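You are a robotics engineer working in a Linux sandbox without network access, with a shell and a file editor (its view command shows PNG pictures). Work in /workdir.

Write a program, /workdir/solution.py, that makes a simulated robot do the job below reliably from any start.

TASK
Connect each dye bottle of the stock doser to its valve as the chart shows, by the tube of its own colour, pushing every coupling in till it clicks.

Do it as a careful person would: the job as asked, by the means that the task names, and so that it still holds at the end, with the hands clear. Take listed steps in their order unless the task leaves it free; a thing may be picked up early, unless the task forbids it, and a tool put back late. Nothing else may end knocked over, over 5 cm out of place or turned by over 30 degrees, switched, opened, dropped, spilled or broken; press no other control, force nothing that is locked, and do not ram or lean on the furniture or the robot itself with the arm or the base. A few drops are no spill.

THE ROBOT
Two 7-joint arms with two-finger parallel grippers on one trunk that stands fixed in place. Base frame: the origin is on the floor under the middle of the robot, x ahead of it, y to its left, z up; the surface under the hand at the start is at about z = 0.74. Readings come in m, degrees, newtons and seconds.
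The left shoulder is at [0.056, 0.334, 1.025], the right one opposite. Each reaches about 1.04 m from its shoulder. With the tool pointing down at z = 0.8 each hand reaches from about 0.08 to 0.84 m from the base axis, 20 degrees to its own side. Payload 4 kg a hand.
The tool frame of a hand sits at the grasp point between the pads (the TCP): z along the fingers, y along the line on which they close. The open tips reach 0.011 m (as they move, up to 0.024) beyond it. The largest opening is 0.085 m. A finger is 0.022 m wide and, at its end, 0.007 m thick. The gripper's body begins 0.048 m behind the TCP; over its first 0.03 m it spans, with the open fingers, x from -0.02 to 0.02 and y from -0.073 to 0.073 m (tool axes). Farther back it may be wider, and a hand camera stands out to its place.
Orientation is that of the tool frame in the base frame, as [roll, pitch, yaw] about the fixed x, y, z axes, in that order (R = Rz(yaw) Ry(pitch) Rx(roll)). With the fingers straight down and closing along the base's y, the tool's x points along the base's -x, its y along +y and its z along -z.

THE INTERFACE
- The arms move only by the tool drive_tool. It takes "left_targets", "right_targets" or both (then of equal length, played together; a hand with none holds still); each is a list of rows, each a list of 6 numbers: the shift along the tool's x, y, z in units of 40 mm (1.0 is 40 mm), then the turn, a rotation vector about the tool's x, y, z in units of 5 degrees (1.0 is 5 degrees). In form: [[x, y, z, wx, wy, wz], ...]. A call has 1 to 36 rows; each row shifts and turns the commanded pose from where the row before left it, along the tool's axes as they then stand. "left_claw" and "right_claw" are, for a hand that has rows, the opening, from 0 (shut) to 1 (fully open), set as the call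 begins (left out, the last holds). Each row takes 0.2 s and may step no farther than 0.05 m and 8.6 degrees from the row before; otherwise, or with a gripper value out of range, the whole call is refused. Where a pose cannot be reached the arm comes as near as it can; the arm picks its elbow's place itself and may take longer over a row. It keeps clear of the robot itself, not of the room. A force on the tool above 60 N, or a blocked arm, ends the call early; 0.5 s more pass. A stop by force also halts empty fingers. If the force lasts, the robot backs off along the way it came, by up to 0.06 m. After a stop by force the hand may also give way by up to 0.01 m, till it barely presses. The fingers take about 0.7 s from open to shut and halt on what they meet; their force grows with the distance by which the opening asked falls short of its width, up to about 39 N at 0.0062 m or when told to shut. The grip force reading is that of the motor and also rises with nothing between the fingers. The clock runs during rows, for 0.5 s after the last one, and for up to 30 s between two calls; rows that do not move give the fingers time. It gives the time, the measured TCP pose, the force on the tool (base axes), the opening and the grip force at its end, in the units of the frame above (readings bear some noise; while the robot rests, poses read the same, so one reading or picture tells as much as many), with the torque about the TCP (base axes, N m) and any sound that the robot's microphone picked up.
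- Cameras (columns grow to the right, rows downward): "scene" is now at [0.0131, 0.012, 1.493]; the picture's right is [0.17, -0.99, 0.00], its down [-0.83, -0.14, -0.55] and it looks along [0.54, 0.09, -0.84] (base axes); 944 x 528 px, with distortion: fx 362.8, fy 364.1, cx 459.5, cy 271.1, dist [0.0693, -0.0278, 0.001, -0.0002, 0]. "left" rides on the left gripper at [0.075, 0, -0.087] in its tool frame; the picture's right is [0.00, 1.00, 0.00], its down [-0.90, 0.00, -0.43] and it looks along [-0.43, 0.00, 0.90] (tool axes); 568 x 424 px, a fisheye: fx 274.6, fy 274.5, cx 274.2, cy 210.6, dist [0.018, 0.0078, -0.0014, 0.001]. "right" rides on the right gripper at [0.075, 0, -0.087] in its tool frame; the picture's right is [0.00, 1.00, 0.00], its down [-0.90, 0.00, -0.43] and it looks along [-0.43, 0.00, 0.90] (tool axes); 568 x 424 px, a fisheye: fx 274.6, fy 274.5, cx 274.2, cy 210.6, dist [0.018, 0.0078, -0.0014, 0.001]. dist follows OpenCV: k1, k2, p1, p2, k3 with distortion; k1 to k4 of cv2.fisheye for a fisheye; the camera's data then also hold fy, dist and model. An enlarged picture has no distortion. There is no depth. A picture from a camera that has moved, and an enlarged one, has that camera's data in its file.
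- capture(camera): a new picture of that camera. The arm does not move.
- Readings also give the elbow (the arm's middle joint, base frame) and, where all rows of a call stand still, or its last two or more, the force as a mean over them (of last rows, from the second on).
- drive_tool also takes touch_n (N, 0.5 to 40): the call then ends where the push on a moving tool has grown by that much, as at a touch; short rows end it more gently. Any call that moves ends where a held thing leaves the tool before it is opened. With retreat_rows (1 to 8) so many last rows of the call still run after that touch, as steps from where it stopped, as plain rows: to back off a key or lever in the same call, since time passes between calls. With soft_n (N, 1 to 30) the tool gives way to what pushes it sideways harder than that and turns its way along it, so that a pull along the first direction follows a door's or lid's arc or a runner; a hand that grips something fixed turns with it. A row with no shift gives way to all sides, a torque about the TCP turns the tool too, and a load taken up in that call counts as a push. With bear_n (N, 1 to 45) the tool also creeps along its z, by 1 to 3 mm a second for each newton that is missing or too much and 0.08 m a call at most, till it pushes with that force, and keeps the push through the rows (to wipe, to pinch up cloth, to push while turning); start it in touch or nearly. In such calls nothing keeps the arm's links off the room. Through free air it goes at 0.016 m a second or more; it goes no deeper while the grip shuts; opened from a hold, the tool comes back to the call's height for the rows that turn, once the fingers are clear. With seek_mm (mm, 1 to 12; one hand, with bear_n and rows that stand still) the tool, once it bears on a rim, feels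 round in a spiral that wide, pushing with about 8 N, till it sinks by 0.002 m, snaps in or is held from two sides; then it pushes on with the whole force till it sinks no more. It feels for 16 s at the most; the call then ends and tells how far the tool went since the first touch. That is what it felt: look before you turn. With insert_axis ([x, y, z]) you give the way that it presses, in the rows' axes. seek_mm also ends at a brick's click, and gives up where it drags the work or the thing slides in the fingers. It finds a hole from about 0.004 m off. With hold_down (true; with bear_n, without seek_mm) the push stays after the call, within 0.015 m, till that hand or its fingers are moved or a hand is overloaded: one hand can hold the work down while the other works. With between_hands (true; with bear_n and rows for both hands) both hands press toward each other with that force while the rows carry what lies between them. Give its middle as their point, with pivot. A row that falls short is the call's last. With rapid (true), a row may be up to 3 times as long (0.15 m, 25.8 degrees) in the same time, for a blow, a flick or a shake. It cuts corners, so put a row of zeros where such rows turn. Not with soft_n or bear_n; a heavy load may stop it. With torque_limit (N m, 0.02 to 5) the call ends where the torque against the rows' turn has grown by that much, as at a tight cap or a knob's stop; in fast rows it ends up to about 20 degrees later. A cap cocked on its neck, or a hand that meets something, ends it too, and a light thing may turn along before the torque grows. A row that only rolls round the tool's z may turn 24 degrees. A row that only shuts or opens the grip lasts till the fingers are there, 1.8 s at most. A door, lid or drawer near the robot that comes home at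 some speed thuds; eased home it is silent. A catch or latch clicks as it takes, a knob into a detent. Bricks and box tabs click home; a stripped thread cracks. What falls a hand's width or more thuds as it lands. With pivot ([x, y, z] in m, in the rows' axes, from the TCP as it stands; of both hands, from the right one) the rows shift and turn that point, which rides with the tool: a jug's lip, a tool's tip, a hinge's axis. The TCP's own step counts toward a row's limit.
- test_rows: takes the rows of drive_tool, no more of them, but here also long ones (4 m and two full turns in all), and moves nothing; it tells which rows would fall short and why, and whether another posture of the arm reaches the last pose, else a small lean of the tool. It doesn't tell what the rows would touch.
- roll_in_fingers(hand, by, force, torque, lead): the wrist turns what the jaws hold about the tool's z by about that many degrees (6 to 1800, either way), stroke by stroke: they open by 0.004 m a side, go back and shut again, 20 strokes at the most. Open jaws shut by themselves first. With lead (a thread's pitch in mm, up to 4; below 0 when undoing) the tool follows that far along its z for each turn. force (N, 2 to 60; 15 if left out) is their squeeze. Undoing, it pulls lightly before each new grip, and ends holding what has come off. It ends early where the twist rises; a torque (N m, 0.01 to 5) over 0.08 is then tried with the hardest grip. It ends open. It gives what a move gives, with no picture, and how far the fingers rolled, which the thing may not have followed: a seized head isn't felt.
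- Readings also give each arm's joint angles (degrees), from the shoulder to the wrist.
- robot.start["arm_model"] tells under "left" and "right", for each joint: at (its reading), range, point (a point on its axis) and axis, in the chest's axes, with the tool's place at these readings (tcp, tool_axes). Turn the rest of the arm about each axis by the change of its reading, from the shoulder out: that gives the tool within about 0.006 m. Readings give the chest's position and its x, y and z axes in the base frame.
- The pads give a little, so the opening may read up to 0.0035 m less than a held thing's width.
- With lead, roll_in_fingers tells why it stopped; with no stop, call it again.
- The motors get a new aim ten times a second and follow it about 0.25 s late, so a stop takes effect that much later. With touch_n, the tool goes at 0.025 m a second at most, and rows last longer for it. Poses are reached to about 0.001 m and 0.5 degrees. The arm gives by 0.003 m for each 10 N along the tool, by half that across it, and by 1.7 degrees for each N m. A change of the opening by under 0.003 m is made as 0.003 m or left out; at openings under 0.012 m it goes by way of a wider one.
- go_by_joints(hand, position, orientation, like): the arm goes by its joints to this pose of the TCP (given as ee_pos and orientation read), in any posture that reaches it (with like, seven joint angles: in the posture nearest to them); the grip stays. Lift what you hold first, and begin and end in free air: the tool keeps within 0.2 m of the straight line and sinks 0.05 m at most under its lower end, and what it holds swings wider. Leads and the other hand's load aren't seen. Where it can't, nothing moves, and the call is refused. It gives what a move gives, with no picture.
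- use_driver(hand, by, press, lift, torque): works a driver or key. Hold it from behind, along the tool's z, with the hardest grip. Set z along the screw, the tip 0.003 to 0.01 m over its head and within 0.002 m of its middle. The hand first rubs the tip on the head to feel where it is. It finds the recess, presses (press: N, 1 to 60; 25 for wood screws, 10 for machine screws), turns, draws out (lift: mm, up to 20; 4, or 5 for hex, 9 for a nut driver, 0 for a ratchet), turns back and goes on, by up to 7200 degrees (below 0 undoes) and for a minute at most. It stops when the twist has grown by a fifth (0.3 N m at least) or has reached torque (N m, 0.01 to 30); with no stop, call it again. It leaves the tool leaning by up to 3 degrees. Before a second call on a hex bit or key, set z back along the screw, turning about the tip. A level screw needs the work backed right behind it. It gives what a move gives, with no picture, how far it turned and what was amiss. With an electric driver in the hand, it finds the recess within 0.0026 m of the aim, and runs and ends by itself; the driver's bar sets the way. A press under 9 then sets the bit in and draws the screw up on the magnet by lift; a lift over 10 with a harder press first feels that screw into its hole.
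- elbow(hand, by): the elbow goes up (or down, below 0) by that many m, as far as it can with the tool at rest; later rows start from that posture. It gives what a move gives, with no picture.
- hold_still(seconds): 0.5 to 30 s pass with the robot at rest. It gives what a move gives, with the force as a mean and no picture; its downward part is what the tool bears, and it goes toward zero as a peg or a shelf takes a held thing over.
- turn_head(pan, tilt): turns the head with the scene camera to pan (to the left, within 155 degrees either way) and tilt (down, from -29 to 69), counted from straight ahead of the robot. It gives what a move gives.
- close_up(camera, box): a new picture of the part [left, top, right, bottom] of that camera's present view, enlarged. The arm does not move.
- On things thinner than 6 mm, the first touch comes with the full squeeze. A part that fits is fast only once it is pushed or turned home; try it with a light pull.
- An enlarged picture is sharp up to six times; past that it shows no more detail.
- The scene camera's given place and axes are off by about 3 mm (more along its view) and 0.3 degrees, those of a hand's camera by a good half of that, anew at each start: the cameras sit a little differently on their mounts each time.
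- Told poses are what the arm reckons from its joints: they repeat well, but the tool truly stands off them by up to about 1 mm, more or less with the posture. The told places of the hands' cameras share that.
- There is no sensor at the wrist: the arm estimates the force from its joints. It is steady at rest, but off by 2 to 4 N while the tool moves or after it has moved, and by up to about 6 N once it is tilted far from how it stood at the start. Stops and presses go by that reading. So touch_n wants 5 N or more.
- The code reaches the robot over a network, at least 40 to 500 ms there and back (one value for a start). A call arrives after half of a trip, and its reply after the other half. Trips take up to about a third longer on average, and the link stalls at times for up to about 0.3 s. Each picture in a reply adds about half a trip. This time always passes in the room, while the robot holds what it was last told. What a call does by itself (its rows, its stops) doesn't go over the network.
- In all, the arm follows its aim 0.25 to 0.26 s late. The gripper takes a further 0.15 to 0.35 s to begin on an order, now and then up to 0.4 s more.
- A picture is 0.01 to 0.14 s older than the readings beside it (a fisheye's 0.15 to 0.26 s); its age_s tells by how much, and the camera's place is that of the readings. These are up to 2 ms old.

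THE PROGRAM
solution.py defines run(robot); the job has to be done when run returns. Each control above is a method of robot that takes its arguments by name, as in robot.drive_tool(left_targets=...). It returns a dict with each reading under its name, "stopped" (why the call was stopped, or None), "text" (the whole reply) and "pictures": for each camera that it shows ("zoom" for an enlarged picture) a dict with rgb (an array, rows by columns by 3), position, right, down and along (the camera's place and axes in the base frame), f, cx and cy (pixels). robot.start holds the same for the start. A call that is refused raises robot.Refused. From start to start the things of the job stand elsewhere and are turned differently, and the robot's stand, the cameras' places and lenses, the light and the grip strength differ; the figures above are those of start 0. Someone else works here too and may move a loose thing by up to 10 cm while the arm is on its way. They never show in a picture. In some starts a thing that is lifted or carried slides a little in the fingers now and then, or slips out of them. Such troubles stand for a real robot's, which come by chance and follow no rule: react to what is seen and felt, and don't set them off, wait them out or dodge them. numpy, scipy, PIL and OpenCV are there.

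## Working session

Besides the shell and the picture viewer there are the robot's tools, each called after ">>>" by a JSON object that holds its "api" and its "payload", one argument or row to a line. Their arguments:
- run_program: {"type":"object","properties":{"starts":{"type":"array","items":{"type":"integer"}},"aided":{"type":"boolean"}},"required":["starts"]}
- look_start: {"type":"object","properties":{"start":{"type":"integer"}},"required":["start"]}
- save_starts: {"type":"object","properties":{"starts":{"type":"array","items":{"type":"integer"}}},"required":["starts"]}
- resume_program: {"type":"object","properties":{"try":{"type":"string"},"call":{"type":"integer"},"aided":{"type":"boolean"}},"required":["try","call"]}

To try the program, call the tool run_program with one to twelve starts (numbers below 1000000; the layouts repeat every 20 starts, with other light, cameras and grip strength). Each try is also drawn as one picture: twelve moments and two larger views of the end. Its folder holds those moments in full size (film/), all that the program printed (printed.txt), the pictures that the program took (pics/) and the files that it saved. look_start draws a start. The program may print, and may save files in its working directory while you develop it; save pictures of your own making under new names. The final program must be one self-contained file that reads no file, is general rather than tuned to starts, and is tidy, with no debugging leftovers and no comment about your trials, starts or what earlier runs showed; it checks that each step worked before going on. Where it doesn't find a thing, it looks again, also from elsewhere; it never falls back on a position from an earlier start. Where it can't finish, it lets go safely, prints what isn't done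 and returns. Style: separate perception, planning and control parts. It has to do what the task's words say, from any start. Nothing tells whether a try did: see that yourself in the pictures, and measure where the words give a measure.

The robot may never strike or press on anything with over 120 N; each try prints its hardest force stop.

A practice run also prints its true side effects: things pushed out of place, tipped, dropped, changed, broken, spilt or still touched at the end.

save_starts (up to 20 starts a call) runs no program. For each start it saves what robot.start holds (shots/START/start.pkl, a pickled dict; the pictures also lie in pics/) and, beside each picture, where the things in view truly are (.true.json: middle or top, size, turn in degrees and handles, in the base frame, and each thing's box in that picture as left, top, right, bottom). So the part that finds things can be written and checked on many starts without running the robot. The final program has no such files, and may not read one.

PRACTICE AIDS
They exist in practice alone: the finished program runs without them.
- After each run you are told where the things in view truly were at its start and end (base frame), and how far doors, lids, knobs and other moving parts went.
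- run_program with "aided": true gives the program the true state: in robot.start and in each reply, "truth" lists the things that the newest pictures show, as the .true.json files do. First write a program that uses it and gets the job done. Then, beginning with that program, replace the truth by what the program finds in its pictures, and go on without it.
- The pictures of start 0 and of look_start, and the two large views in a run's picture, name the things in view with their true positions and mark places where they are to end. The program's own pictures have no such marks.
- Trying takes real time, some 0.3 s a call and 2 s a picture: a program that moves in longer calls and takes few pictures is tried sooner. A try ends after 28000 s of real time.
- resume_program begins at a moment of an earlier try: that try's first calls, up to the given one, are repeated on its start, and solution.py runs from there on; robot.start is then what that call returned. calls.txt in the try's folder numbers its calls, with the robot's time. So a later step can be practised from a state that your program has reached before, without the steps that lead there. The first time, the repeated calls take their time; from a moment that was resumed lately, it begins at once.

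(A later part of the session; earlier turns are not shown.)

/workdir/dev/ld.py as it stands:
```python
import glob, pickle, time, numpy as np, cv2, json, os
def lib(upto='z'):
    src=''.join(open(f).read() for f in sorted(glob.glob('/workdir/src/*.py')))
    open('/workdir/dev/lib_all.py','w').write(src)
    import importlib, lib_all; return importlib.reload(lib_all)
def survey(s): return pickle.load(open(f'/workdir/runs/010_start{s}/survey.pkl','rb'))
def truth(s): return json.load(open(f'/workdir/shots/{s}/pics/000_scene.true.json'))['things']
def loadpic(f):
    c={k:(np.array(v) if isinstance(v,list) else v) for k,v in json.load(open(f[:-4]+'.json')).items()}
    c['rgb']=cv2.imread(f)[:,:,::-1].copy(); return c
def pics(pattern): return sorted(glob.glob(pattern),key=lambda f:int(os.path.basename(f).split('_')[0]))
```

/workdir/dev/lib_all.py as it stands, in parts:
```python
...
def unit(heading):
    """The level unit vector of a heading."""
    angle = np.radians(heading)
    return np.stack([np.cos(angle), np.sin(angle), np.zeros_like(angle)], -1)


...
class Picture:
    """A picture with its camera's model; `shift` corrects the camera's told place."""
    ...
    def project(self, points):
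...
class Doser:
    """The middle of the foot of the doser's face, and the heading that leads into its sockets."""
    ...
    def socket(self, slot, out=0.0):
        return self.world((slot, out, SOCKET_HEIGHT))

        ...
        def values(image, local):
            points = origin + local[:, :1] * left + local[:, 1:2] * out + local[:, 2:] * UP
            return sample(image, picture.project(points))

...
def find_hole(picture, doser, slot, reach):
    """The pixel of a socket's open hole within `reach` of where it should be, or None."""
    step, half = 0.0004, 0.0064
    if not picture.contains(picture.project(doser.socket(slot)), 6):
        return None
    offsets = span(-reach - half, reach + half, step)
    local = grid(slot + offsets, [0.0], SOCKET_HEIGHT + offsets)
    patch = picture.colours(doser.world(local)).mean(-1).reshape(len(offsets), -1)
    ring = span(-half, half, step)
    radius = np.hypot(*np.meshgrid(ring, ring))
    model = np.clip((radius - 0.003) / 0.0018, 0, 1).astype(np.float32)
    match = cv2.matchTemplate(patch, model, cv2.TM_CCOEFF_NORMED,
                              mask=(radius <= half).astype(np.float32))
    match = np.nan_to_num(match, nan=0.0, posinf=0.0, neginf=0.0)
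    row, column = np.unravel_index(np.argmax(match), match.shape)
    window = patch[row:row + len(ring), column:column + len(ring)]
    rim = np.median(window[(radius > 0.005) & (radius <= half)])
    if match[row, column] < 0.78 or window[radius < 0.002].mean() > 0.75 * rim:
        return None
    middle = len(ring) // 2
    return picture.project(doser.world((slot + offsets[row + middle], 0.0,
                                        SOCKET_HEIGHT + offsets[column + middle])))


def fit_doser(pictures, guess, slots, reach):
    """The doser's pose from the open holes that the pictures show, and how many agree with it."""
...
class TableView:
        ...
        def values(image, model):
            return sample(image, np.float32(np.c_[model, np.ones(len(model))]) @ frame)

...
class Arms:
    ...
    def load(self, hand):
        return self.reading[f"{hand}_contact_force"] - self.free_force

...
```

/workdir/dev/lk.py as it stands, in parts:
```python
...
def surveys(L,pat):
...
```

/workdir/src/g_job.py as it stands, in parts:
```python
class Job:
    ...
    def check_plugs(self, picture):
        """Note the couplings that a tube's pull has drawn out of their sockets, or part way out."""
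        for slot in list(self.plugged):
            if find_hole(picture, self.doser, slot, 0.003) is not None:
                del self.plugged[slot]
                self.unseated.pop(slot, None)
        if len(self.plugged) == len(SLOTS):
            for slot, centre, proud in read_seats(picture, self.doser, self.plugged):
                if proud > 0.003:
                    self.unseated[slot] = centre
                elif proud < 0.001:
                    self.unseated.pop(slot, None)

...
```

```bash
cd /workdir/dev; python - <<'E'
from lk import *; L=lib(); import pickle
LOG=[x for x in pickle.load(open('/workdir/runs/030_start104/log.pkl','rb'))[1] if isinstance(x[2],dict)]
u=L.unit(15.)
for i,(n,kw,q) in enumerate(LOG):
    if n!='drive_tool': continue
    T={t['name']:t for t in q.get('truth',[]) if t['name']=='stock doser' or t['name']=='black coupling' and t['centre'][1]<-.1}
    ex=[l[:60] for l in q['text'].split('\n') if not l.startswith(('left','right','chest','head','time'))]
    print(693+i,'hand %.1f'%(np.array(q['right_ee_pos'])@u*1e3),'F %.1f'%(-np.array(q['right_contact_force'])@u),[ '%.1f'%(np.array(t['centre'])@u*1e3) for t in T.values()],ex)
E
grep -h -E 'push_home|do\[' ../runs/026_start75/notes.txt | cut -c1-130 | grep -E 'push_home|plug' | tail -22
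```

```text
697 hand 500.9 F 0.2 ['546.1', '616.7'] []
698 hand 519.0 F -0.4 ['546.1', '616.7'] []
699 hand 525.7 F -0.5 ['546.1', '616.7'] []
701 hand 525.7 F -1.2 ['546.1', '616.7'] []
702 hand 525.7 F -1.1 ['546.1', '616.7'] []
703 hand 525.7 F -1.1 ['546.1', '616.7'] []
704 hand 525.3 F -0.9 ['546.1', '616.7'] []
705 hand 525.8 F -3.7 ['547.1', '616.7'] []
706 hand 525.9 F 1.0 ['547.1', '616.7'] []
707 hand 525.9 F 6.2 ['547.1', '616.7'] []
708 hand 528.1 F 8.2 ['549.0', '616.7'] []
709 hand 529.3 F 10.7 ['550.2', '616.7'] []
710 hand 531.2 F 10.0 ['552.2', '616.7'] []
711 hand 532.6 F 13.0 ['553.1', '616.7'] []
712 hand 532.5 F 16.8 ['553.1', '616.7'] []
713 hand 532.6 F 21.9 ['553.1', '616.7'] []
714 hand 532.6 F 24.7 ['553.1', '616.7'] []
715 hand 532.5 F 26.3 ['553.1', '616.7'] []
716 hand 532.9 F 28.2 ['553.1', '616.7'] []
717 hand 533.6 F 31.4 ['553.1', '616.7'] []
718 hand 533.7 F 32.2 ['553.1', '616.7'] []
719 hand 535.0 F 29.8 ['553.1', '616.7'] []
720 hand 536.0 F 32.3 ['553.1', '616.7'] []
721 hand 536.9 F 33.9 ['553.1', '616.7'] []
722 hand 536.4 F 32.8 ['553.1', '616.7'] []
723 hand 536.7 F 32.0 ['553.1', '616.7'] []
724 hand 536.8 F 33.1 ['553.1', '616.7'] []
725 hand 545.8 F 30.7 ['556.3', '618.6'] []
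726 hand 544.3 F 2.3 ['556.0', '618.6'] []
727 hand 543.5 F 2.9 ['555.1', '618.6'] ['stopped in row 7 (right hand): the force on the tool changed']
728 hand 543.5 F 4.6 ['555.1', '618.6'] []
729 hand 543.5 F 4.9 ['555.1', '618.6'] []
730 hand 544.4 F 1.4 ['555.1', '618.6'] []
731 hand 536.5 F -0.0 ['555.1', '618.6'] []
732 hand 261.4 F -1.2 ['555.1'] []
#118-152 do[<plug yellow(0.444,-0.194,0.7485,-73,0,s1.42) -0.0655> right [P(0.5009,-0.1761,0.8650,-73.0,0.0) P(0.4640,-0.2606,0.86
#176-190 push_home[right H(0.7,18.2,12.9) 28] -> None n14 peak21 gap-33.2 click
#156-191 do[<plug yellow(0.399,-0.272,0.7485,-88,0,s1.41) 0.158> right [P(0.4590,-0.2709,0.8650,-88.5,0.0) P(0.4008,-0.3424,0.8650
#195-214 do[<plug blue(0.501,0.094,0.7485,70,0,s1.31) 0.106> left [P(0.4441,0.1143,0.8650,70.0,0.0) P(0.5245,0.1596,0.8650,70.0,0.
#238-255 push_home[left H(0.6,18.4,15.3) 28] -> None n17 peak24 gap-32.2 click
#218-256 do[<plug blue(0.532,0.095,0.7485,69,0,s1.42) 0.106> left [P(0.4754,0.1163,0.8650,69.2,0.0) P(0.5563,0.1605,0.8650,69.2,0.
#286-299 push_home[right H(-1.0,19.8,12.0) 28] -> None n13 peak18 gap-29.4 click
#263-300 do[<plug blue(0.486,0.106,0.7485,94,0,s1.38) -0.2095> right [P(0.4265,0.1009,0.8650,-265.5,0.0) P(0.4808,0.1753,0.8650,-2
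#324-339 push_home[right H(0.3,16.6,13.0) 28] -> None n15 peak19 gap-31.6 click
#304-340 do[<plug red(0.572,-0.147,0.7485,-5,0,s1.05) -0.1615> right [P(0.5772,-0.0871,0.8650,-4.8,0.0) P(0.6420,-0.1527,0.8650,-4
#346-356 do[<plug red(0.613,-0.028,0.7485,56,0,s1.33) 0.21> right [P(0.5351,-0.0359,0.8650,56.2,15.0) P(0.6239,-0.0111,0.8650,56.2
#363-373 do[<plug red(0.613,-0.028,0.7485,56,0,s1.34) 0.21> right [P(0.5351,-0.0359,0.8650,56.2,15.0) P(0.6239,-0.0111,0.8650,56.2
#395-405 do[<plug red(0.613,-0.028,0.7485,56,0,s1.34) 0.21> right [P(0.5351,-0.0359,0.8650,56.2,15.0) P(0.6239,-0.0111,0.8650,56.2
#412-422 do[<plug red(0.613,-0.028,0.7485,56,0,s1.34) 0.21> right [P(0.5351,-0.0359,0.8650,56.2,15.0) P(0.6239,-0.0111,0.8650,56.2
#459-476 do[<plug red(0.613,-0.028,0.7485,56,0,s1.34) 0.21> right [P(0.5351,-0.0359,0.8650,56.2,15.0) P(0.6239,-0.0111,0.8650,56.2
#484-501 do[<plug red(0.621,-0.030,0.7485,53,0,s1.36) 0.21> right [P(0.5576,-0.0143,0.8650,53.0,8.0) P(0.6476,0.0055,0.8650,53.0,8
#550-560 do[<plug red(0.633,-0.294,0.7485,-16,0,s1.12) -0.1615> right [P(0.6501,-0.2366,0.8850,-16.2,0.0) P(0.7005,-0.3138,0.8850,
#573-583 do[<plug red(0.633,-0.294,0.7485,-16,0,s1.12) -0.1615> right [P(0.6501,-0.2366,0.8850,-16.2,0.0) P(0.7005,-0.3138,0.8850,
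#630-647 do[<plug red(0.633,-0.295,0.7485,4,0,s1.06) -0.1615> right [P(0.6283,-0.2351,0.8650,4.5,0.0) P(0.7028,-0.2894,0.8650,4.5,
#663-682 do[<plug red(0.628,-0.303,0.7485,-14,0,s1.12) -0.1615> right [P(0.6434,-0.2445,0.9050,-14.5,0.0) P(0.6961,-0.3201,0.9050,
#714-727 push_home[right H(0.2,18.2,12.0) 28] -> None n13 peak19 gap-32.9 click
#694-728 do[<plug red(0.557,-0.348,0.7485,-44,0,s1.35) -0.1615> right [P(0.5984,-0.3045,0.8650,-43.8,0.0) P(0.6074,-0.3962,0.8650,
```

```bash
cd /workdir; sed -i 's/elif proud < 0.001:/elif proud < 0.0017:/' src/g_job.py; cd dev; cat > t_hole.py <<'E'
from lk import *; L=lib()
from collections import Counter
import inspect
src=inspect.getsource(L.find_hole).replace("    if match[row, column] < 0.78 or","    return match[row,column],window[radius < 0.002].mean()/rim\n    if match[row, column] < 0.78 or")
ns=dict(vars(L)); exec(src,ns); F=[];P=[]
for pat in ('026_*','027_*'):
  for k in surveys(L,pat):
    pic=L.Picture(loadpic(k['file']),k['off'])
    for s in L.SLOTS:
        r=ns['find_hole'](pic,k['doser'],s,0.003)
        if r is None: continue
        (P if s in k['plugged'] else F).append((*r,s,k['tag']))
f=np.array([x[:3] for x in F]); p=np.array([x[:3] for x in P])
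print(len(f),len(p))
for m,r in ((.78,.75),(.7,.75),(.7,.8),(.65,.8),(.6,.85)):
    print(m,r,'free found',np.mean((f[:,0]>m)&(f[:,1]<r)).round(3),'plugged false',np.sum((p[:,0]>m)&(p[:,1]<r)))
print(Counter(x[3].split('#')[0] for x in F if x[0]<.78 or x[1]>.75)); print(Counter(x[2] for x in F if x[0]<.78 or x[1]>.75))
print(sorted([(round(float(x[0]),2),round(float(x[1]),2),*x[2:]) for x in P])[-8:])
pic=L.Picture(loadpic('/workdir/runs/028_start104/pics/417_zoom.png'),np.array([-0.00991331,0.00134114,0])); D=L.Doser(0.59059,-0.0643,14.549)
print([np.round(ns['find_hole'](pic,D,s,0.018),2) for s in L.SLOTS])
E
python t_hole.py
```

```text
1111 1129
0.78 0.75 free found 0.963 plugged false 0
0.7 0.75 free found 0.972 plugged false 0
0.7 0.8 free found 0.972 plugged false 7
0.65 0.8 free found 0.976 plugged false 11
0.6 0.85 free found 0.98 plugged false 40
Counter({'027.204': 25, '027.202': 16})
Counter({0.21: 21, -0.2095: 17, -0.1615: 3})
[(0.7, 0.78, -0.1615, '026.96#332'), (0.74, 0.79, -0.2095, '026.93#450'), (0.75, 0.79, -0.2095, '026.93#418'), (0.75, 0.8, -0.2095, '026.93#385'), (0.76, 0.79, -0.2095, '026.93#497'), (0.77, 0.78, -0.2095, '026.93#275'), (0.77, 0.79, -0.2095, '026.93#325'), (0.77, 0.79, -0.2095, '026.93#353')]
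[array([0.98, 0.29], dtype=float32), array([0.98, 0.29], dtype=float32), array([0.55, 0.62], dtype=float32), array([0.47, 0.56], dtype=float32), array([0.56, 0.8 ], dtype=float32), array([0.48, 0.81], dtype=float32), array([0.97, 0.32], dtype=float32), array([0.97, 0.3 ], dtype=float32)]
```

```bash
cd /workdir/dev; python - <<'E'
from lk import *; L=lib()
D=L.Doser(0.59059,-0.0643,14.549)
for n in ('375','417','420','421','422','468'):
    pic=L.Picture(loadpic(f'/workdir/runs/028_start104/pics/{n}_zoom.png'),np.array([-0.00991331,0.00134114,0]))
    free=[.21,.158,-.1615,-.2095]
    d,c=L.fit_doser([pic],D,free,0.018); print(n,np.round([d.x,d.y,d.heading],4),c)
    for s in free:
        px=L.find_hole(pic,D,s,0.018)
        if px is not None: print('   ',s,np.round((pic.project(d.socket(s))-px)/pic.focal*np.linalg.norm(d.socket(s)-pic.position)*1e3,1))
E
```

```text
375 [ 0.5905 -0.0643 15.1629] 1
    0.21 [ 2.8 -0.3]
    0.158 [ 2.1 -0.1]
    -0.1615 [-1.8  0.4]
    -0.2095 [-2.7  0.7]
417 [ 0.5905 -0.0643 15.1629] 1
    0.21 [ 2.8 -0.3]
    0.158 [ 2.1 -0.1]
    -0.1615 [-1.8  0.4]
    -0.2095 [-2.7  0.7]
420 [ 0.5906 -0.0643 15.193 ] 1
    0.21 [ 2.9 -0.3]
    0.158 [ 2.2 -0.1]
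    -0.1615 [-1.9  0.5]
    -0.2095 [-2.7  0.5]
421 [ 0.5906 -0.0643 15.193 ] 1
    0.21 [ 2.9 -0.3]
    0.158 [ 2.2 -0.1]
    -0.1615 [-1.9  0.5]
    -0.2095 [-2.7  0.5]
422 [ 0.5907 -0.0643 15.1665] 1
    0.21 [ 3.  -0.2]
    0.158 [ 2.2 -0.2]
    -0.1615 [-1.9  0.5]
    -0.2095 [-2.7  0.5]
468 [ 0.5907 -0.0623 15.2117] 2
    0.21 [ 0.8 -0.2]
    0.158 [ 0.2 -0. ]
    -0.1615 [-4.   0.5]
```

```bash
cd /workdir; ls; ls src dev; wc -l src/*.py; cat dev/build.sh
```

```text
__pycache__
dev
pics
runs
shots
sim
solution.py
src
start0
view
dev:
base.py
brief.py
build.sh
calls.py
debug_tail.py
ld.py
lib_all.py
lk.py
looks.py
meas.py
montage.py
notes.py
provoke.py
resume.py
resume2.py
seat.py
sheet.py
slips.py
src_020
src_021
src_025
src_027
sv.py
sv2.py
t_all.py
t_bias.py
t_black.py
t_cal.py
t_close.py
t_coup.py
t_cross.py
t_depth.py
t_doser.py
t_drift.py
t_enter.py
t_enter2.py
t_feat.py
t_glare.py
t_gr.py
t_grasp.py
t_h10.py
t_h6.py
t_h7.py
t_h8.py
t_h9.py
t_herr.py
t_hold.py
t_hold2.py
t_hold3.py
t_hold4.py
t_hold5.py
t_hole.py
t_jam.py
t_lay.py
t_occ.py
t_plan.py
t_push.py
t_reach.py
t_rows.py
t_scene.py
t_seat.py
t_seat0.py
t_sink.py
t_steps.py
t_sun.py
t_sun2.py
t_surv.py
t_tab.py
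t_tr.py
tile.py
tri.py

src:
a_head.py
b_see.py
c_see.py
d_see.py
e_plan.py
f_ctl.py
g_job.py
  158 src/a_head.py
  307 src/b_see.py
  387 src/c_see.py
   79 src/d_see.py
  384 src/e_plan.py
  177 src/f_ctl.py
  408 src/g_job.py
 1900 total
#!/bin/bash
cd /workdir
if [ "$1" = final ]; then cat src/*.py > solution.py; else cat src/*.py dev/debug_tail.py > solution.py; fi
python -m py_compile solution.py && (python -m pyflakes solution.py 2>/dev/null | grep -v '_P' ); wc -l solution.py
```

```bash
cd /workdir; cat src/a_head.py src/b_see.py
```

```text
"""Connect each dye bottle of the stock doser to its valve, as the chart shows.

Perception finds the doser, the chart, the couplings and the tubes in the pictures.
Planning picks grasps, places and paths.  Control moves the arms and checks each step.
Lengths are in metres, angles in degrees.
"""
from collections import Counter
from dataclasses import dataclass, replace
from functools import cached_property, partial

import cv2
import numpy as np
from scipy import ndimage
from scipy.optimize import least_squares
from scipy.spatial.transform import Rotation
from scipy.stats import siegelslopes

UP = np.array([0.0, 0.0, 1.0])
TABLE_Z = 0.74
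SIDES = {"left": 1, "right": -1}
COLOURS = ("red", "yellow", "blue", "black")

# The doser, in its own frame: to the left along its face, out from its face, up from the table.
BOTTLE_SLOTS = (0.210, 0.158, 0.106, 0.054)
VALVE_SLOTS = (-0.0655, -0.1135, -0.1615, -0.2095)
SLOTS = BOTTLE_SLOTS + VALVE_SLOTS
SOCKET_HEIGHT = 0.033
DOSER_BOXES = (
    ((-0.030, -0.120, 0.0), (0.240, 0.0, 0.068)),
    ((0.025, -0.115, 0.0), (0.240, -0.050, 0.146)),
    ((-0.240, -0.120, 0.0), (-0.028, 0.0, 0.092)),
    ((-0.230, -0.105, 0.0), (-0.045, -0.050, 0.116)),
    ((-0.300, -0.400, 0.0), (0.300, -0.130, 0.290)),
)

# A coupling, measured along its axis from the middle of its body toward the pin.
BODY_RADIUS = 0.0085
FERRULE_RADIUS = 0.004
PIN_RADIUS = 0.003
FERRULE_END = -0.0215
BODY_REAR = -0.0135
BODY_FRONT = 0.0165
PIN_TIP = 0.0445
TUBE_RADIUS = 0.0025
TUBE_LENGTH = 0.53

# The gripper, in its tool frame, at narrow openings.
FULL_OPENING = 0.085
USUAL_OPENING = 0.030
FINGER_TIP = 0.024
PAD_HALF_WIDTH = 0.011
PAD_THICKNESS = 0.0075
BACKING_THICKNESS = 0.014
BACKING_SETBACK = 0.006


class Trouble(Exception):
    """A step did not work out."""


def unit(heading):
    """The level unit vector of a heading."""
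    angle = np.radians(heading)
    return np.stack([np.cos(angle), np.sin(angle), np.zeros_like(angle)], -1)


def direction(heading, dip):
    """The unit vector of a heading that dips below the level."""
    angle = np.radians(dip)[..., None]
    return np.cos(angle) * unit(heading) - np.sin(angle) * UP


def wrap(angle):
    return (angle + 180.0) % 360.0 - 180.0


def heading_of(vector):
    return float(np.degrees(np.arctan2(vector[1], vector[0])))


def level_distance(one, other):
    return np.linalg.norm(np.asarray(one)[..., :2] - np.asarray(other)[..., :2], axis=-1)


def grid(*axes):
    """All combinations of the given values, one in each row."""
    return np.stack(np.meshgrid(*axes, indexing="ij"), -1).reshape(-1, len(axes))


def span(low, high, step):
    return np.linspace(low, high, int(round((high - low) / step)) + 1)


def ramp(value, low, high):
    return np.clip((value - low) / (high - low), 0, 1).astype(np.float32)


def climb(score, start, steps, rounds=4):
    """Maximise a vectorised score on ever finer grids round the best point so far."""
    best, steps = np.array(start, float), np.array(steps, float)
    offsets = grid(*[np.arange(-2.0, 3.0) if step else [0.0] for step in steps])
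    for _ in range(rounds):
        options = best + offsets * steps
        values = score(options)
        best, steps = options[np.argmax(values)], steps / 2
    return best, float(values.max())


@dataclass(frozen=True)
class Pose:
    """A hand: its TCP, the heading of a held pin, and the fingers' lean toward and beside it."""
    position: np.ndarray
    heading: float
    lean: float = 0.0
    roll: float = 0.0

    @property
    def angles(self):
        return np.array([self.heading, self.lean, self.roll])

    @cached_property
    def axes(self):
        turn = Rotation.from_euler("yxz", (-self.lean, self.roll, self.heading), degrees=True)
        return turn.as_matrix() * (-1, 1, -1)

    def world(self, local):
        return self.position + np.asarray(local) @ self.axes.T

    def local(self, world):
        return (np.asarray(world) - self.position) @ self.axes

    def moved(self, by):
        return replace(self, position=self.position + by)

    def raised_to(self, height):
        return self.moved((height - self.position[2]) * UP)

    def backed_off(self, distance):
        return self.moved(-distance * self.axes[:, 2])


@dataclass(frozen=True)
class Hold:
    """How a coupling sits in a hand: its middle in the tool frame, and the lean that levels it."""
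    offset: np.ndarray
    lean: float

    def pose_for(self, centre, heading):
        """The hand's pose that puts the coupling level at this place."""
        pose = Pose(np.asarray(centre), heading, self.lean)
        return pose.moved(-pose.axes @ self.offset)

    def corrected(self, ahead, dip):
        """The hold of a coupling that lies farther ahead, and whose pin dips more."""
        shift = Pose(np.zeros(3), 0.0, self.lean).local((ahead, 0.0, 0.0))
        return Hold(self.offset + shift, self.lean + dip)


# ----------------------------------------------------------------------------------------------
# Perception
# ----------------------------------------------------------------------------------------------

def sample(image, pixels):
    """Bilinear values of an image at an array of (column, row) pixels."""
    flat = np.asarray(pixels, np.float32).reshape(-1, 2)
    count, width = len(flat), 1024
    padded = np.zeros((-(-count // width) * width, 2), np.float32)
    padded[:count] = flat
    values = cv2.remap(image, padded.reshape(-1, width, 2), None, cv2.INTER_LINEAR,
                       borderMode=cv2.BORDER_REPLICATE)
    return values.reshape((-1,) + image.shape[2:])[:count].reshape(
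        np.shape(pixels)[:-1] + image.shape[2:])


class Picture:
    """A picture with its camera's model; `shift` corrects the camera's told place."""

    def __init__(self, data, shift=0.0):
        self.rgb = np.asarray(data["rgb"], np.float32)
        self.size = np.array(self.rgb.shape[1::-1])
        self.position = np.array(data["position"], float) + shift
        self.axes = np.stack([data["right"], data["down"], data["along"]], 1).astype(float)
        self.focal = np.array([data["f"], data.get("fy", data["f"])], float)
        self.centre = np.array([data["cx"], data["cy"]], float)
        self.model = data.get("model")
        self.dist = data.get("dist")

    def project(self, points):
        local = (np.asarray(points) - self.position) @ self.axes
        if self.model == "fisheye":
            radius = np.maximum(np.linalg.norm(local[..., :2], axis=-1, keepdims=True), 1e-9)
            angle = np.arctan2(radius, local[..., 2:])
            bent = angle * (1 + sum(k * angle ** (2 * i + 2) for i, k in enumerate(self.dist)))
            return local[..., :2] / radius * bent * self.focal + self.centre
        flat = local[..., :2] / np.maximum(local[..., 2:], 1e-6)
        if self.dist is not None:
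            k1, k2, p1, p2, k3 = self.dist
            x, y = flat[..., 0], flat[..., 1]
            true_r2 = x * x + y * y
            r2 = np.minimum(true_r2, 2.5)
            gain = 1 + k1 * r2 + k2 * r2 ** 2 + k3 * r2 ** 3
            flat = np.stack([x * gain + 2 * p1 * x * y + p2 * (true_r2 + 2 * x * x),
                             y * gain + 2 * p2 * x * y + p1 * (true_r2 + 2 * y * y)], -1)
        return flat * self.focal + self.centre

    def contains(self, pixels, margin=1):
        return np.all((pixels >= margin) & (pixels <= self.size - 1 - margin), -1)

    def colours(self, points):
        return sample(self.rgb, self.project(points))

    def box(self, points):
        """The part of this picture that shows the points, as close_up takes it."""
        pixels = self.project(points).reshape(-1, 2)
        low = np.clip(pixels.min(0), 0, self.size - 40)
        high = np.clip(pixels.max(0), low + 40, self.size)
        return [int(value) for value in (*low, *high)]


def deepened(rgb):
    """A picture in which yellow that glare has washed out is deep again."""
    green, blueness = rgb[..., 1], rgb[..., 2] / (rgb[..., 1] + 1)
    usual = np.median(blueness[green >= np.median(green)])
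    glare = ramp(green, 215, 235) * ramp(blueness / usual, 0.92, 0.85)
    return rgb * (1 - np.multiply.outer(glare, np.float32([0.0, 0.0, 0.65])))


def dye_maps(ratio):
    """How far each pixel has each dye's colour (0 to 1), from its colour over the local white."""
    red, green, blue = np.moveaxis(ratio, -1, 0)
    top = np.maximum(ratio.max(-1), 0.25)
    chroma = (ratio.max(-1) - ratio.min(-1)) / top
    return {"red": ramp((red - np.maximum(green, blue)) / top, 0.22, 0.50),
            "yellow": ramp((np.minimum(red, green) - blue) / top, 0.15, 0.40),
            "blue": ramp((blue - np.maximum(red, green)) / top, 0.15, 0.40),
            "black": ramp(ratio.max(-1), 0.66, 0.42) * ramp(chroma, 0.45, 0.30)}


def dye_of(colour, white):
    """The dye that a patch shows against a white nearby, or None."""
    shares = dye_maps(np.reshape(colour / np.maximum(white, 1), (1, 3)))
    name = max(shares, key=lambda key: shares[key][0])
    return name if shares[name][0] > 0.15 else None


def local_white(rgb, reach):
    """The background's colour, with everything darker and narrower than `reach` pixels gone."""
    shrink = max(1, reach // 14)
    small = cv2.resize(rgb, None, fx=1 / shrink, fy=1 / shrink, interpolation=cv2.INTER_AREA) + 1
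    kernel = cv2.getStructuringElement(cv2.MORPH_ELLIPSE, (reach // shrink | 1,) * 2)
    lowest = small.min(-1, keepdims=True)
    level = cv2.blur(cv2.morphologyEx(lowest, cv2.MORPH_CLOSE, kernel), (3, 3))[..., None]
    plain = np.minimum(lowest / level, 1) ** 12 + 1e-9
    hue = cv2.GaussianBlur(np.concatenate([small / lowest * plain, plain], -1), (0, 0),
                           reach / shrink / 5)
    return np.maximum(cv2.resize(level * hue[..., :3] / hue[..., 3:], rgb.shape[1::-1]), 20)


@dataclass(frozen=True)
class Doser:
    """The middle of the foot of the doser's face, and the heading that leads into its sockets."""
    x: float
    y: float
    heading: float

    @property
    def axes(self):
        return np.stack([unit(self.heading + 90), -unit(self.heading), UP])

    def world(self, local):
        return np.asarray(local) @ self.axes + (self.x, self.y, TABLE_Z)

    def local(self, world):
        return (np.asarray(world) - (self.x, self.y, TABLE_Z)) @ self.axes.T

    def socket(self, slot, out=0.0):
        return self.world((slot, out, SOCKET_HEIGHT))

    def corners(self, box):
        return self.world(grid(*zip(*box)))


def plug_box(slot):
    """The room that a plugged coupling takes, in the doser's frame."""
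    return ((slot - BODY_RADIUS, 0.0, SOCKET_HEIGHT - BODY_RADIUS),
            (slot + BODY_RADIUS, BODY_FRONT - FERRULE_END, SOCKET_HEIGHT + BODY_RADIUS))


def face_ring(slot, radius, count=8):
    turn = np.linspace(0, 2 * np.pi, count, endpoint=False)
    return np.stack([slot + radius * np.cos(turn), 0 * turn,
                     SOCKET_HEIGHT + radius * np.sin(turn)], 1)


def guess_dosers(picture):
    """Likely doser poses, best first, from its row of rings and its blue valve block."""
    ratio = picture.rgb / local_white(picture.rgb, int(picture.focal[0] * 0.05))
    ink = np.clip(1 - ratio.min(-1), 0, 0.7)
    red, _, blue = np.moveaxis(picture.rgb, -1, 0)
    block = np.clip((blue - red) / (blue + 20) / 0.5, 0, 1)
    rings = np.concatenate([face_ring(slot, 0.0115) for slot in BOTTLE_SLOTS])
    bare = grid(np.array(BOTTLE_SLOTS) - 0.026, [0.0], SOCKET_HEIGHT + np.array([-0.01, 0, 0.01]))
    bare = np.concatenate([bare, grid(BOTTLE_SLOTS, [-0.012], [0.066])])
    top = grid(np.array(VALVE_SLOTS[:3]) - 0.024, [-0.015, -0.035, -0.06], [0.09])
    plate = grid(np.array(VALVE_SLOTS[:3]) - 0.024, [0.0], [0.02, 0.045, 0.07])

    def score(poses):
        origin = np.c_[poses[:, :2], np.full(len(poses), TABLE_Z)][:, None]
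        left, out = unit(poses[:, 2] + 90)[:, None], -unit(poses[:, 2])[:, None]

        def values(image, local):
            points = origin + local[:, :1] * left + local[:, 1:2] * out + local[:, 2:] * UP
            return sample(image, picture.project(points))

        each = values(ink, rings).reshape(len(poses), len(BOTTLE_SLOTS), -1).mean(2)
        return (0.5 * (each.mean(1) + each.min(1)) - values(ink, bare).mean(1)
                + 0.3 * (values(block, top).mean(1) - values(block, plate).mean(1)))

    across = span(-0.7, 0.7, 0.004)
    places = grid(span(0.25, 1.0, 0.004), across, [TABLE_Z + SOCKET_HEIGHT])
    redness = sample(ratio[..., 0] - ratio[..., 1], picture.project(places))
    redness = cv2.GaussianBlur(redness.reshape(-1, len(across)), (0, 0), 2.5)
    peaks = np.flatnonzero((redness == ndimage.maximum_filter(redness, 7)) & (redness > 0.04))
    found = []
    for peak in peaks[np.argsort(-redness.ravel()[peaks])][:25]:
        options = grid(BOTTLE_SLOTS, span(-60, 60, 1.5))
        poses = np.c_[places[peak, :2] - options[:, :1] * unit(options[:, 1] + 90)[:, :2],
                      options[:, 1]]
        pose, value = climb(score, poses[np.argmax(score(poses))], (0.003, 0.003, 1.0), 3)
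        found.append((value, Doser(*pose)))
    return [doser for value, doser in sorted(found, key=lambda item: -item[0]) if value > 0.25]


def find_hole(picture, doser, slot, reach):
    """The pixel of a socket's open hole within `reach` of where it should be, or None."""
    step, half = 0.0004, 0.0064
    if not picture.contains(picture.project(doser.socket(slot)), 6):
        return None
    offsets = span(-reach - half, reach + half, step)
    local = grid(slot + offsets, [0.0], SOCKET_HEIGHT + offsets)
    patch = picture.colours(doser.world(local)).mean(-1).reshape(len(offsets), -1)
    ring = span(-half, half, step)
    radius = np.hypot(*np.meshgrid(ring, ring))
    model = np.clip((radius - 0.003) / 0.0018, 0, 1).astype(np.float32)
    match = cv2.matchTemplate(patch, model, cv2.TM_CCOEFF_NORMED,
                              mask=(radius <= half).astype(np.float32))
    match = np.nan_to_num(match, nan=0.0, posinf=0.0, neginf=0.0)
    row, column = np.unravel_index(np.argmax(match), match.shape)
    window = patch[row:row + len(ring), column:column + len(ring)]
    rim = np.median(window[(radius > 0.005) & (radius <= half)])
    if match[row, column] < 0.78 or window[radius < 0.002].mean() > 0.75 * rim:
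        return None
    middle = len(ring) // 2
    return picture.project(doser.world((slot + offsets[row + middle], 0.0,
                                        SOCKET_HEIGHT + offsets[column + middle])))


def fit_doser(pictures, guess, slots, reach):
    """The doser's pose from the open holes that the pictures show, and how many agree with it."""
    seen = [(picture, slot, find_hole(picture, guess, slot, reach))
            for picture in pictures for slot in slots]
    seen = [item for item in seen if item[2] is not None]
    if not seen:
        return guess, 0

    def misses(pose):
        doser = Doser(*pose)
        return np.array([(picture.project(doser.socket(slot)) - pixel) / picture.focal
                         * np.linalg.norm(doser.socket(slot) - picture.position)
                         for picture, slot, pixel in seen])

    def residuals(pose):
        return np.r_[misses(pose).ravel() / 0.0007, (pose[2] - guess.heading) / 3.0]

    pose = least_squares(residuals, (guess.x, guess.y, guess.heading), loss="soft_l1",
                         x_scale=(0.001, 0.001, 0.3)).x
    return Doser(*pose), int((np.linalg.norm(misses(pose), axis=1) < 0.002).sum())


def read_letter(mask):
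    """A, B, C or D from the holes in an upright letter's mask, or None."""
    labels, count = ndimage.label(mask, np.ones((3, 3)))
    if not count:
        return None
    sizes = np.bincount(labels.ravel())[1:]
    letter = labels == 1 + np.argmax(sizes)
    letter = letter[ndimage.find_objects(letter.astype(int))[0]]
    holes, _ = ndimage.label(ndimage.binary_fill_holes(letter) & ~letter)
    holes = [box for index, box in enumerate(ndimage.find_objects(holes), 1)
             if (holes == index).sum() > 0.004 * letter.size]
    height, width = letter.shape
    if len(holes) == 2:
        return "B"
    if len(holes) == 1:
        foot = letter[int(0.88 * height):, int(0.42 * width):int(0.58 * width)]
        return "D" if foot.mean() > 0.5 else "A"
    mouth = letter[int(0.45 * height):int(0.55 * height), width // 2:]
    return "C" if not holes and mouth.size and mouth.mean() < 0.3 else None


def read_sockets(picture, doser):
    """The slots of the bottles by their ring's colour and of the valves by their letter."""
    slots = {}
    for slot in BOTTLE_SLOTS:
        ring = picture.colours(doser.world(face_ring(slot, 0.0115, 16)))
        face = picture.colours(doser.world(face_ring(slot, 0.019, 16)))
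        slots[dye_of(np.median(ring, 0), np.median(face, 0))] = slot
    across, down = span(0.016, -0.016, -0.0004), span(0.083, 0.046, -0.0004)
    for slot in VALVE_SLOTS:
        local = grid(down, [0.0], slot + across)[:, ::-1]
        patch = picture.colours(doser.world(local)).mean(-1).reshape(len(down), -1)
        slots[read_letter(patch < np.percentile(patch, [3, 70]).mean())] = slot
    slots.pop(None, None)
    return slots


def read_chart(picture, doser):
    """The valve's letter for each dye, from the blue tiles and the coloured links above them."""
    across, down = span(0.36, -0.36, -0.0008), span(0.36, 0.02, -0.0008)
    points = doser.world(grid(down, [-0.24], across)[:, ::-1])
    sheet = picture.colours(points).reshape(len(down), -1, 3)
    white = local_white(sheet, 90)
    ratio = sheet / white
    labels, _ = ndimage.label(ndimage.binary_opening(ratio[..., 2] - ratio[..., 0] > 0.18,
                                                     np.ones((3, 3))))
    plan = {}
    for index, (rows, columns) in enumerate(ndimage.find_objects(labels), 1):
        tile = split_tile(labels[rows, columns] == index)
        if tile is None:
            continue
        corners = tile + (columns.start, rows.start)
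        square = np.float32([(0, 0), (80, 0), (80, 80), (0, 80)]) + (0, 110)
        upright = cv2.getPerspectiveTransform(np.float32(corners), np.float32(square))
        flat = cv2.warpPerspective(sheet, upright, (80, 190))
        face = flat[116:184, 6:74, 0]
        letter = read_letter(face > np.percentile(face, [20, 95]).mean())
        paper = np.median(flat[40:100, np.r_[2:14, 66:78]].reshape(-1, 3), 0)
        link = flat[50:100, 28:52]
        link = link[np.arange(len(link)), link.min(-1).argmin(1)]
        dye = dye_of(np.median(link, 0), paper)
        if letter and dye:
            plan.setdefault(dye, set()).add(letter)
    return {dye: letters.pop() for dye, letters in plan.items() if len(letters) == 1}


def split_tile(mask):
    """The corners (clockwise from top left) of the lettered tile at the foot of a blob, or None."""
    if min(mask.shape) < 30:
        return None
    filled = ndimage.binary_fill_holes(mask)
    solid = cv2.morphologyEx(np.pad(filled, 14).astype(np.uint8), cv2.MORPH_OPEN,
                             np.ones((27, 27), np.uint8))[14:-14, 14:-14]
    labels, count = ndimage.label(solid)
    if not count:
        return None
    lowest = labels == 1 + np.argmax([box[0].stop for box in ndimage.find_objects(labels)])
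    if not 0.1 < (lowest & ~mask).sum() / lowest.sum() < 0.6:
        return None
    points = np.argwhere(lowest)[:, ::-1].astype(float)
    corners = np.array([points[np.argmax(points @ way)]
                        for way in ((-1, -1), (1, -1), (1, 1), (-1, 1))])
    sides = np.linalg.norm(corners - np.roll(corners, 1, 0), axis=1)
    return corners if sides.max() < min(1.7 * sides.min(), 130) else None
```

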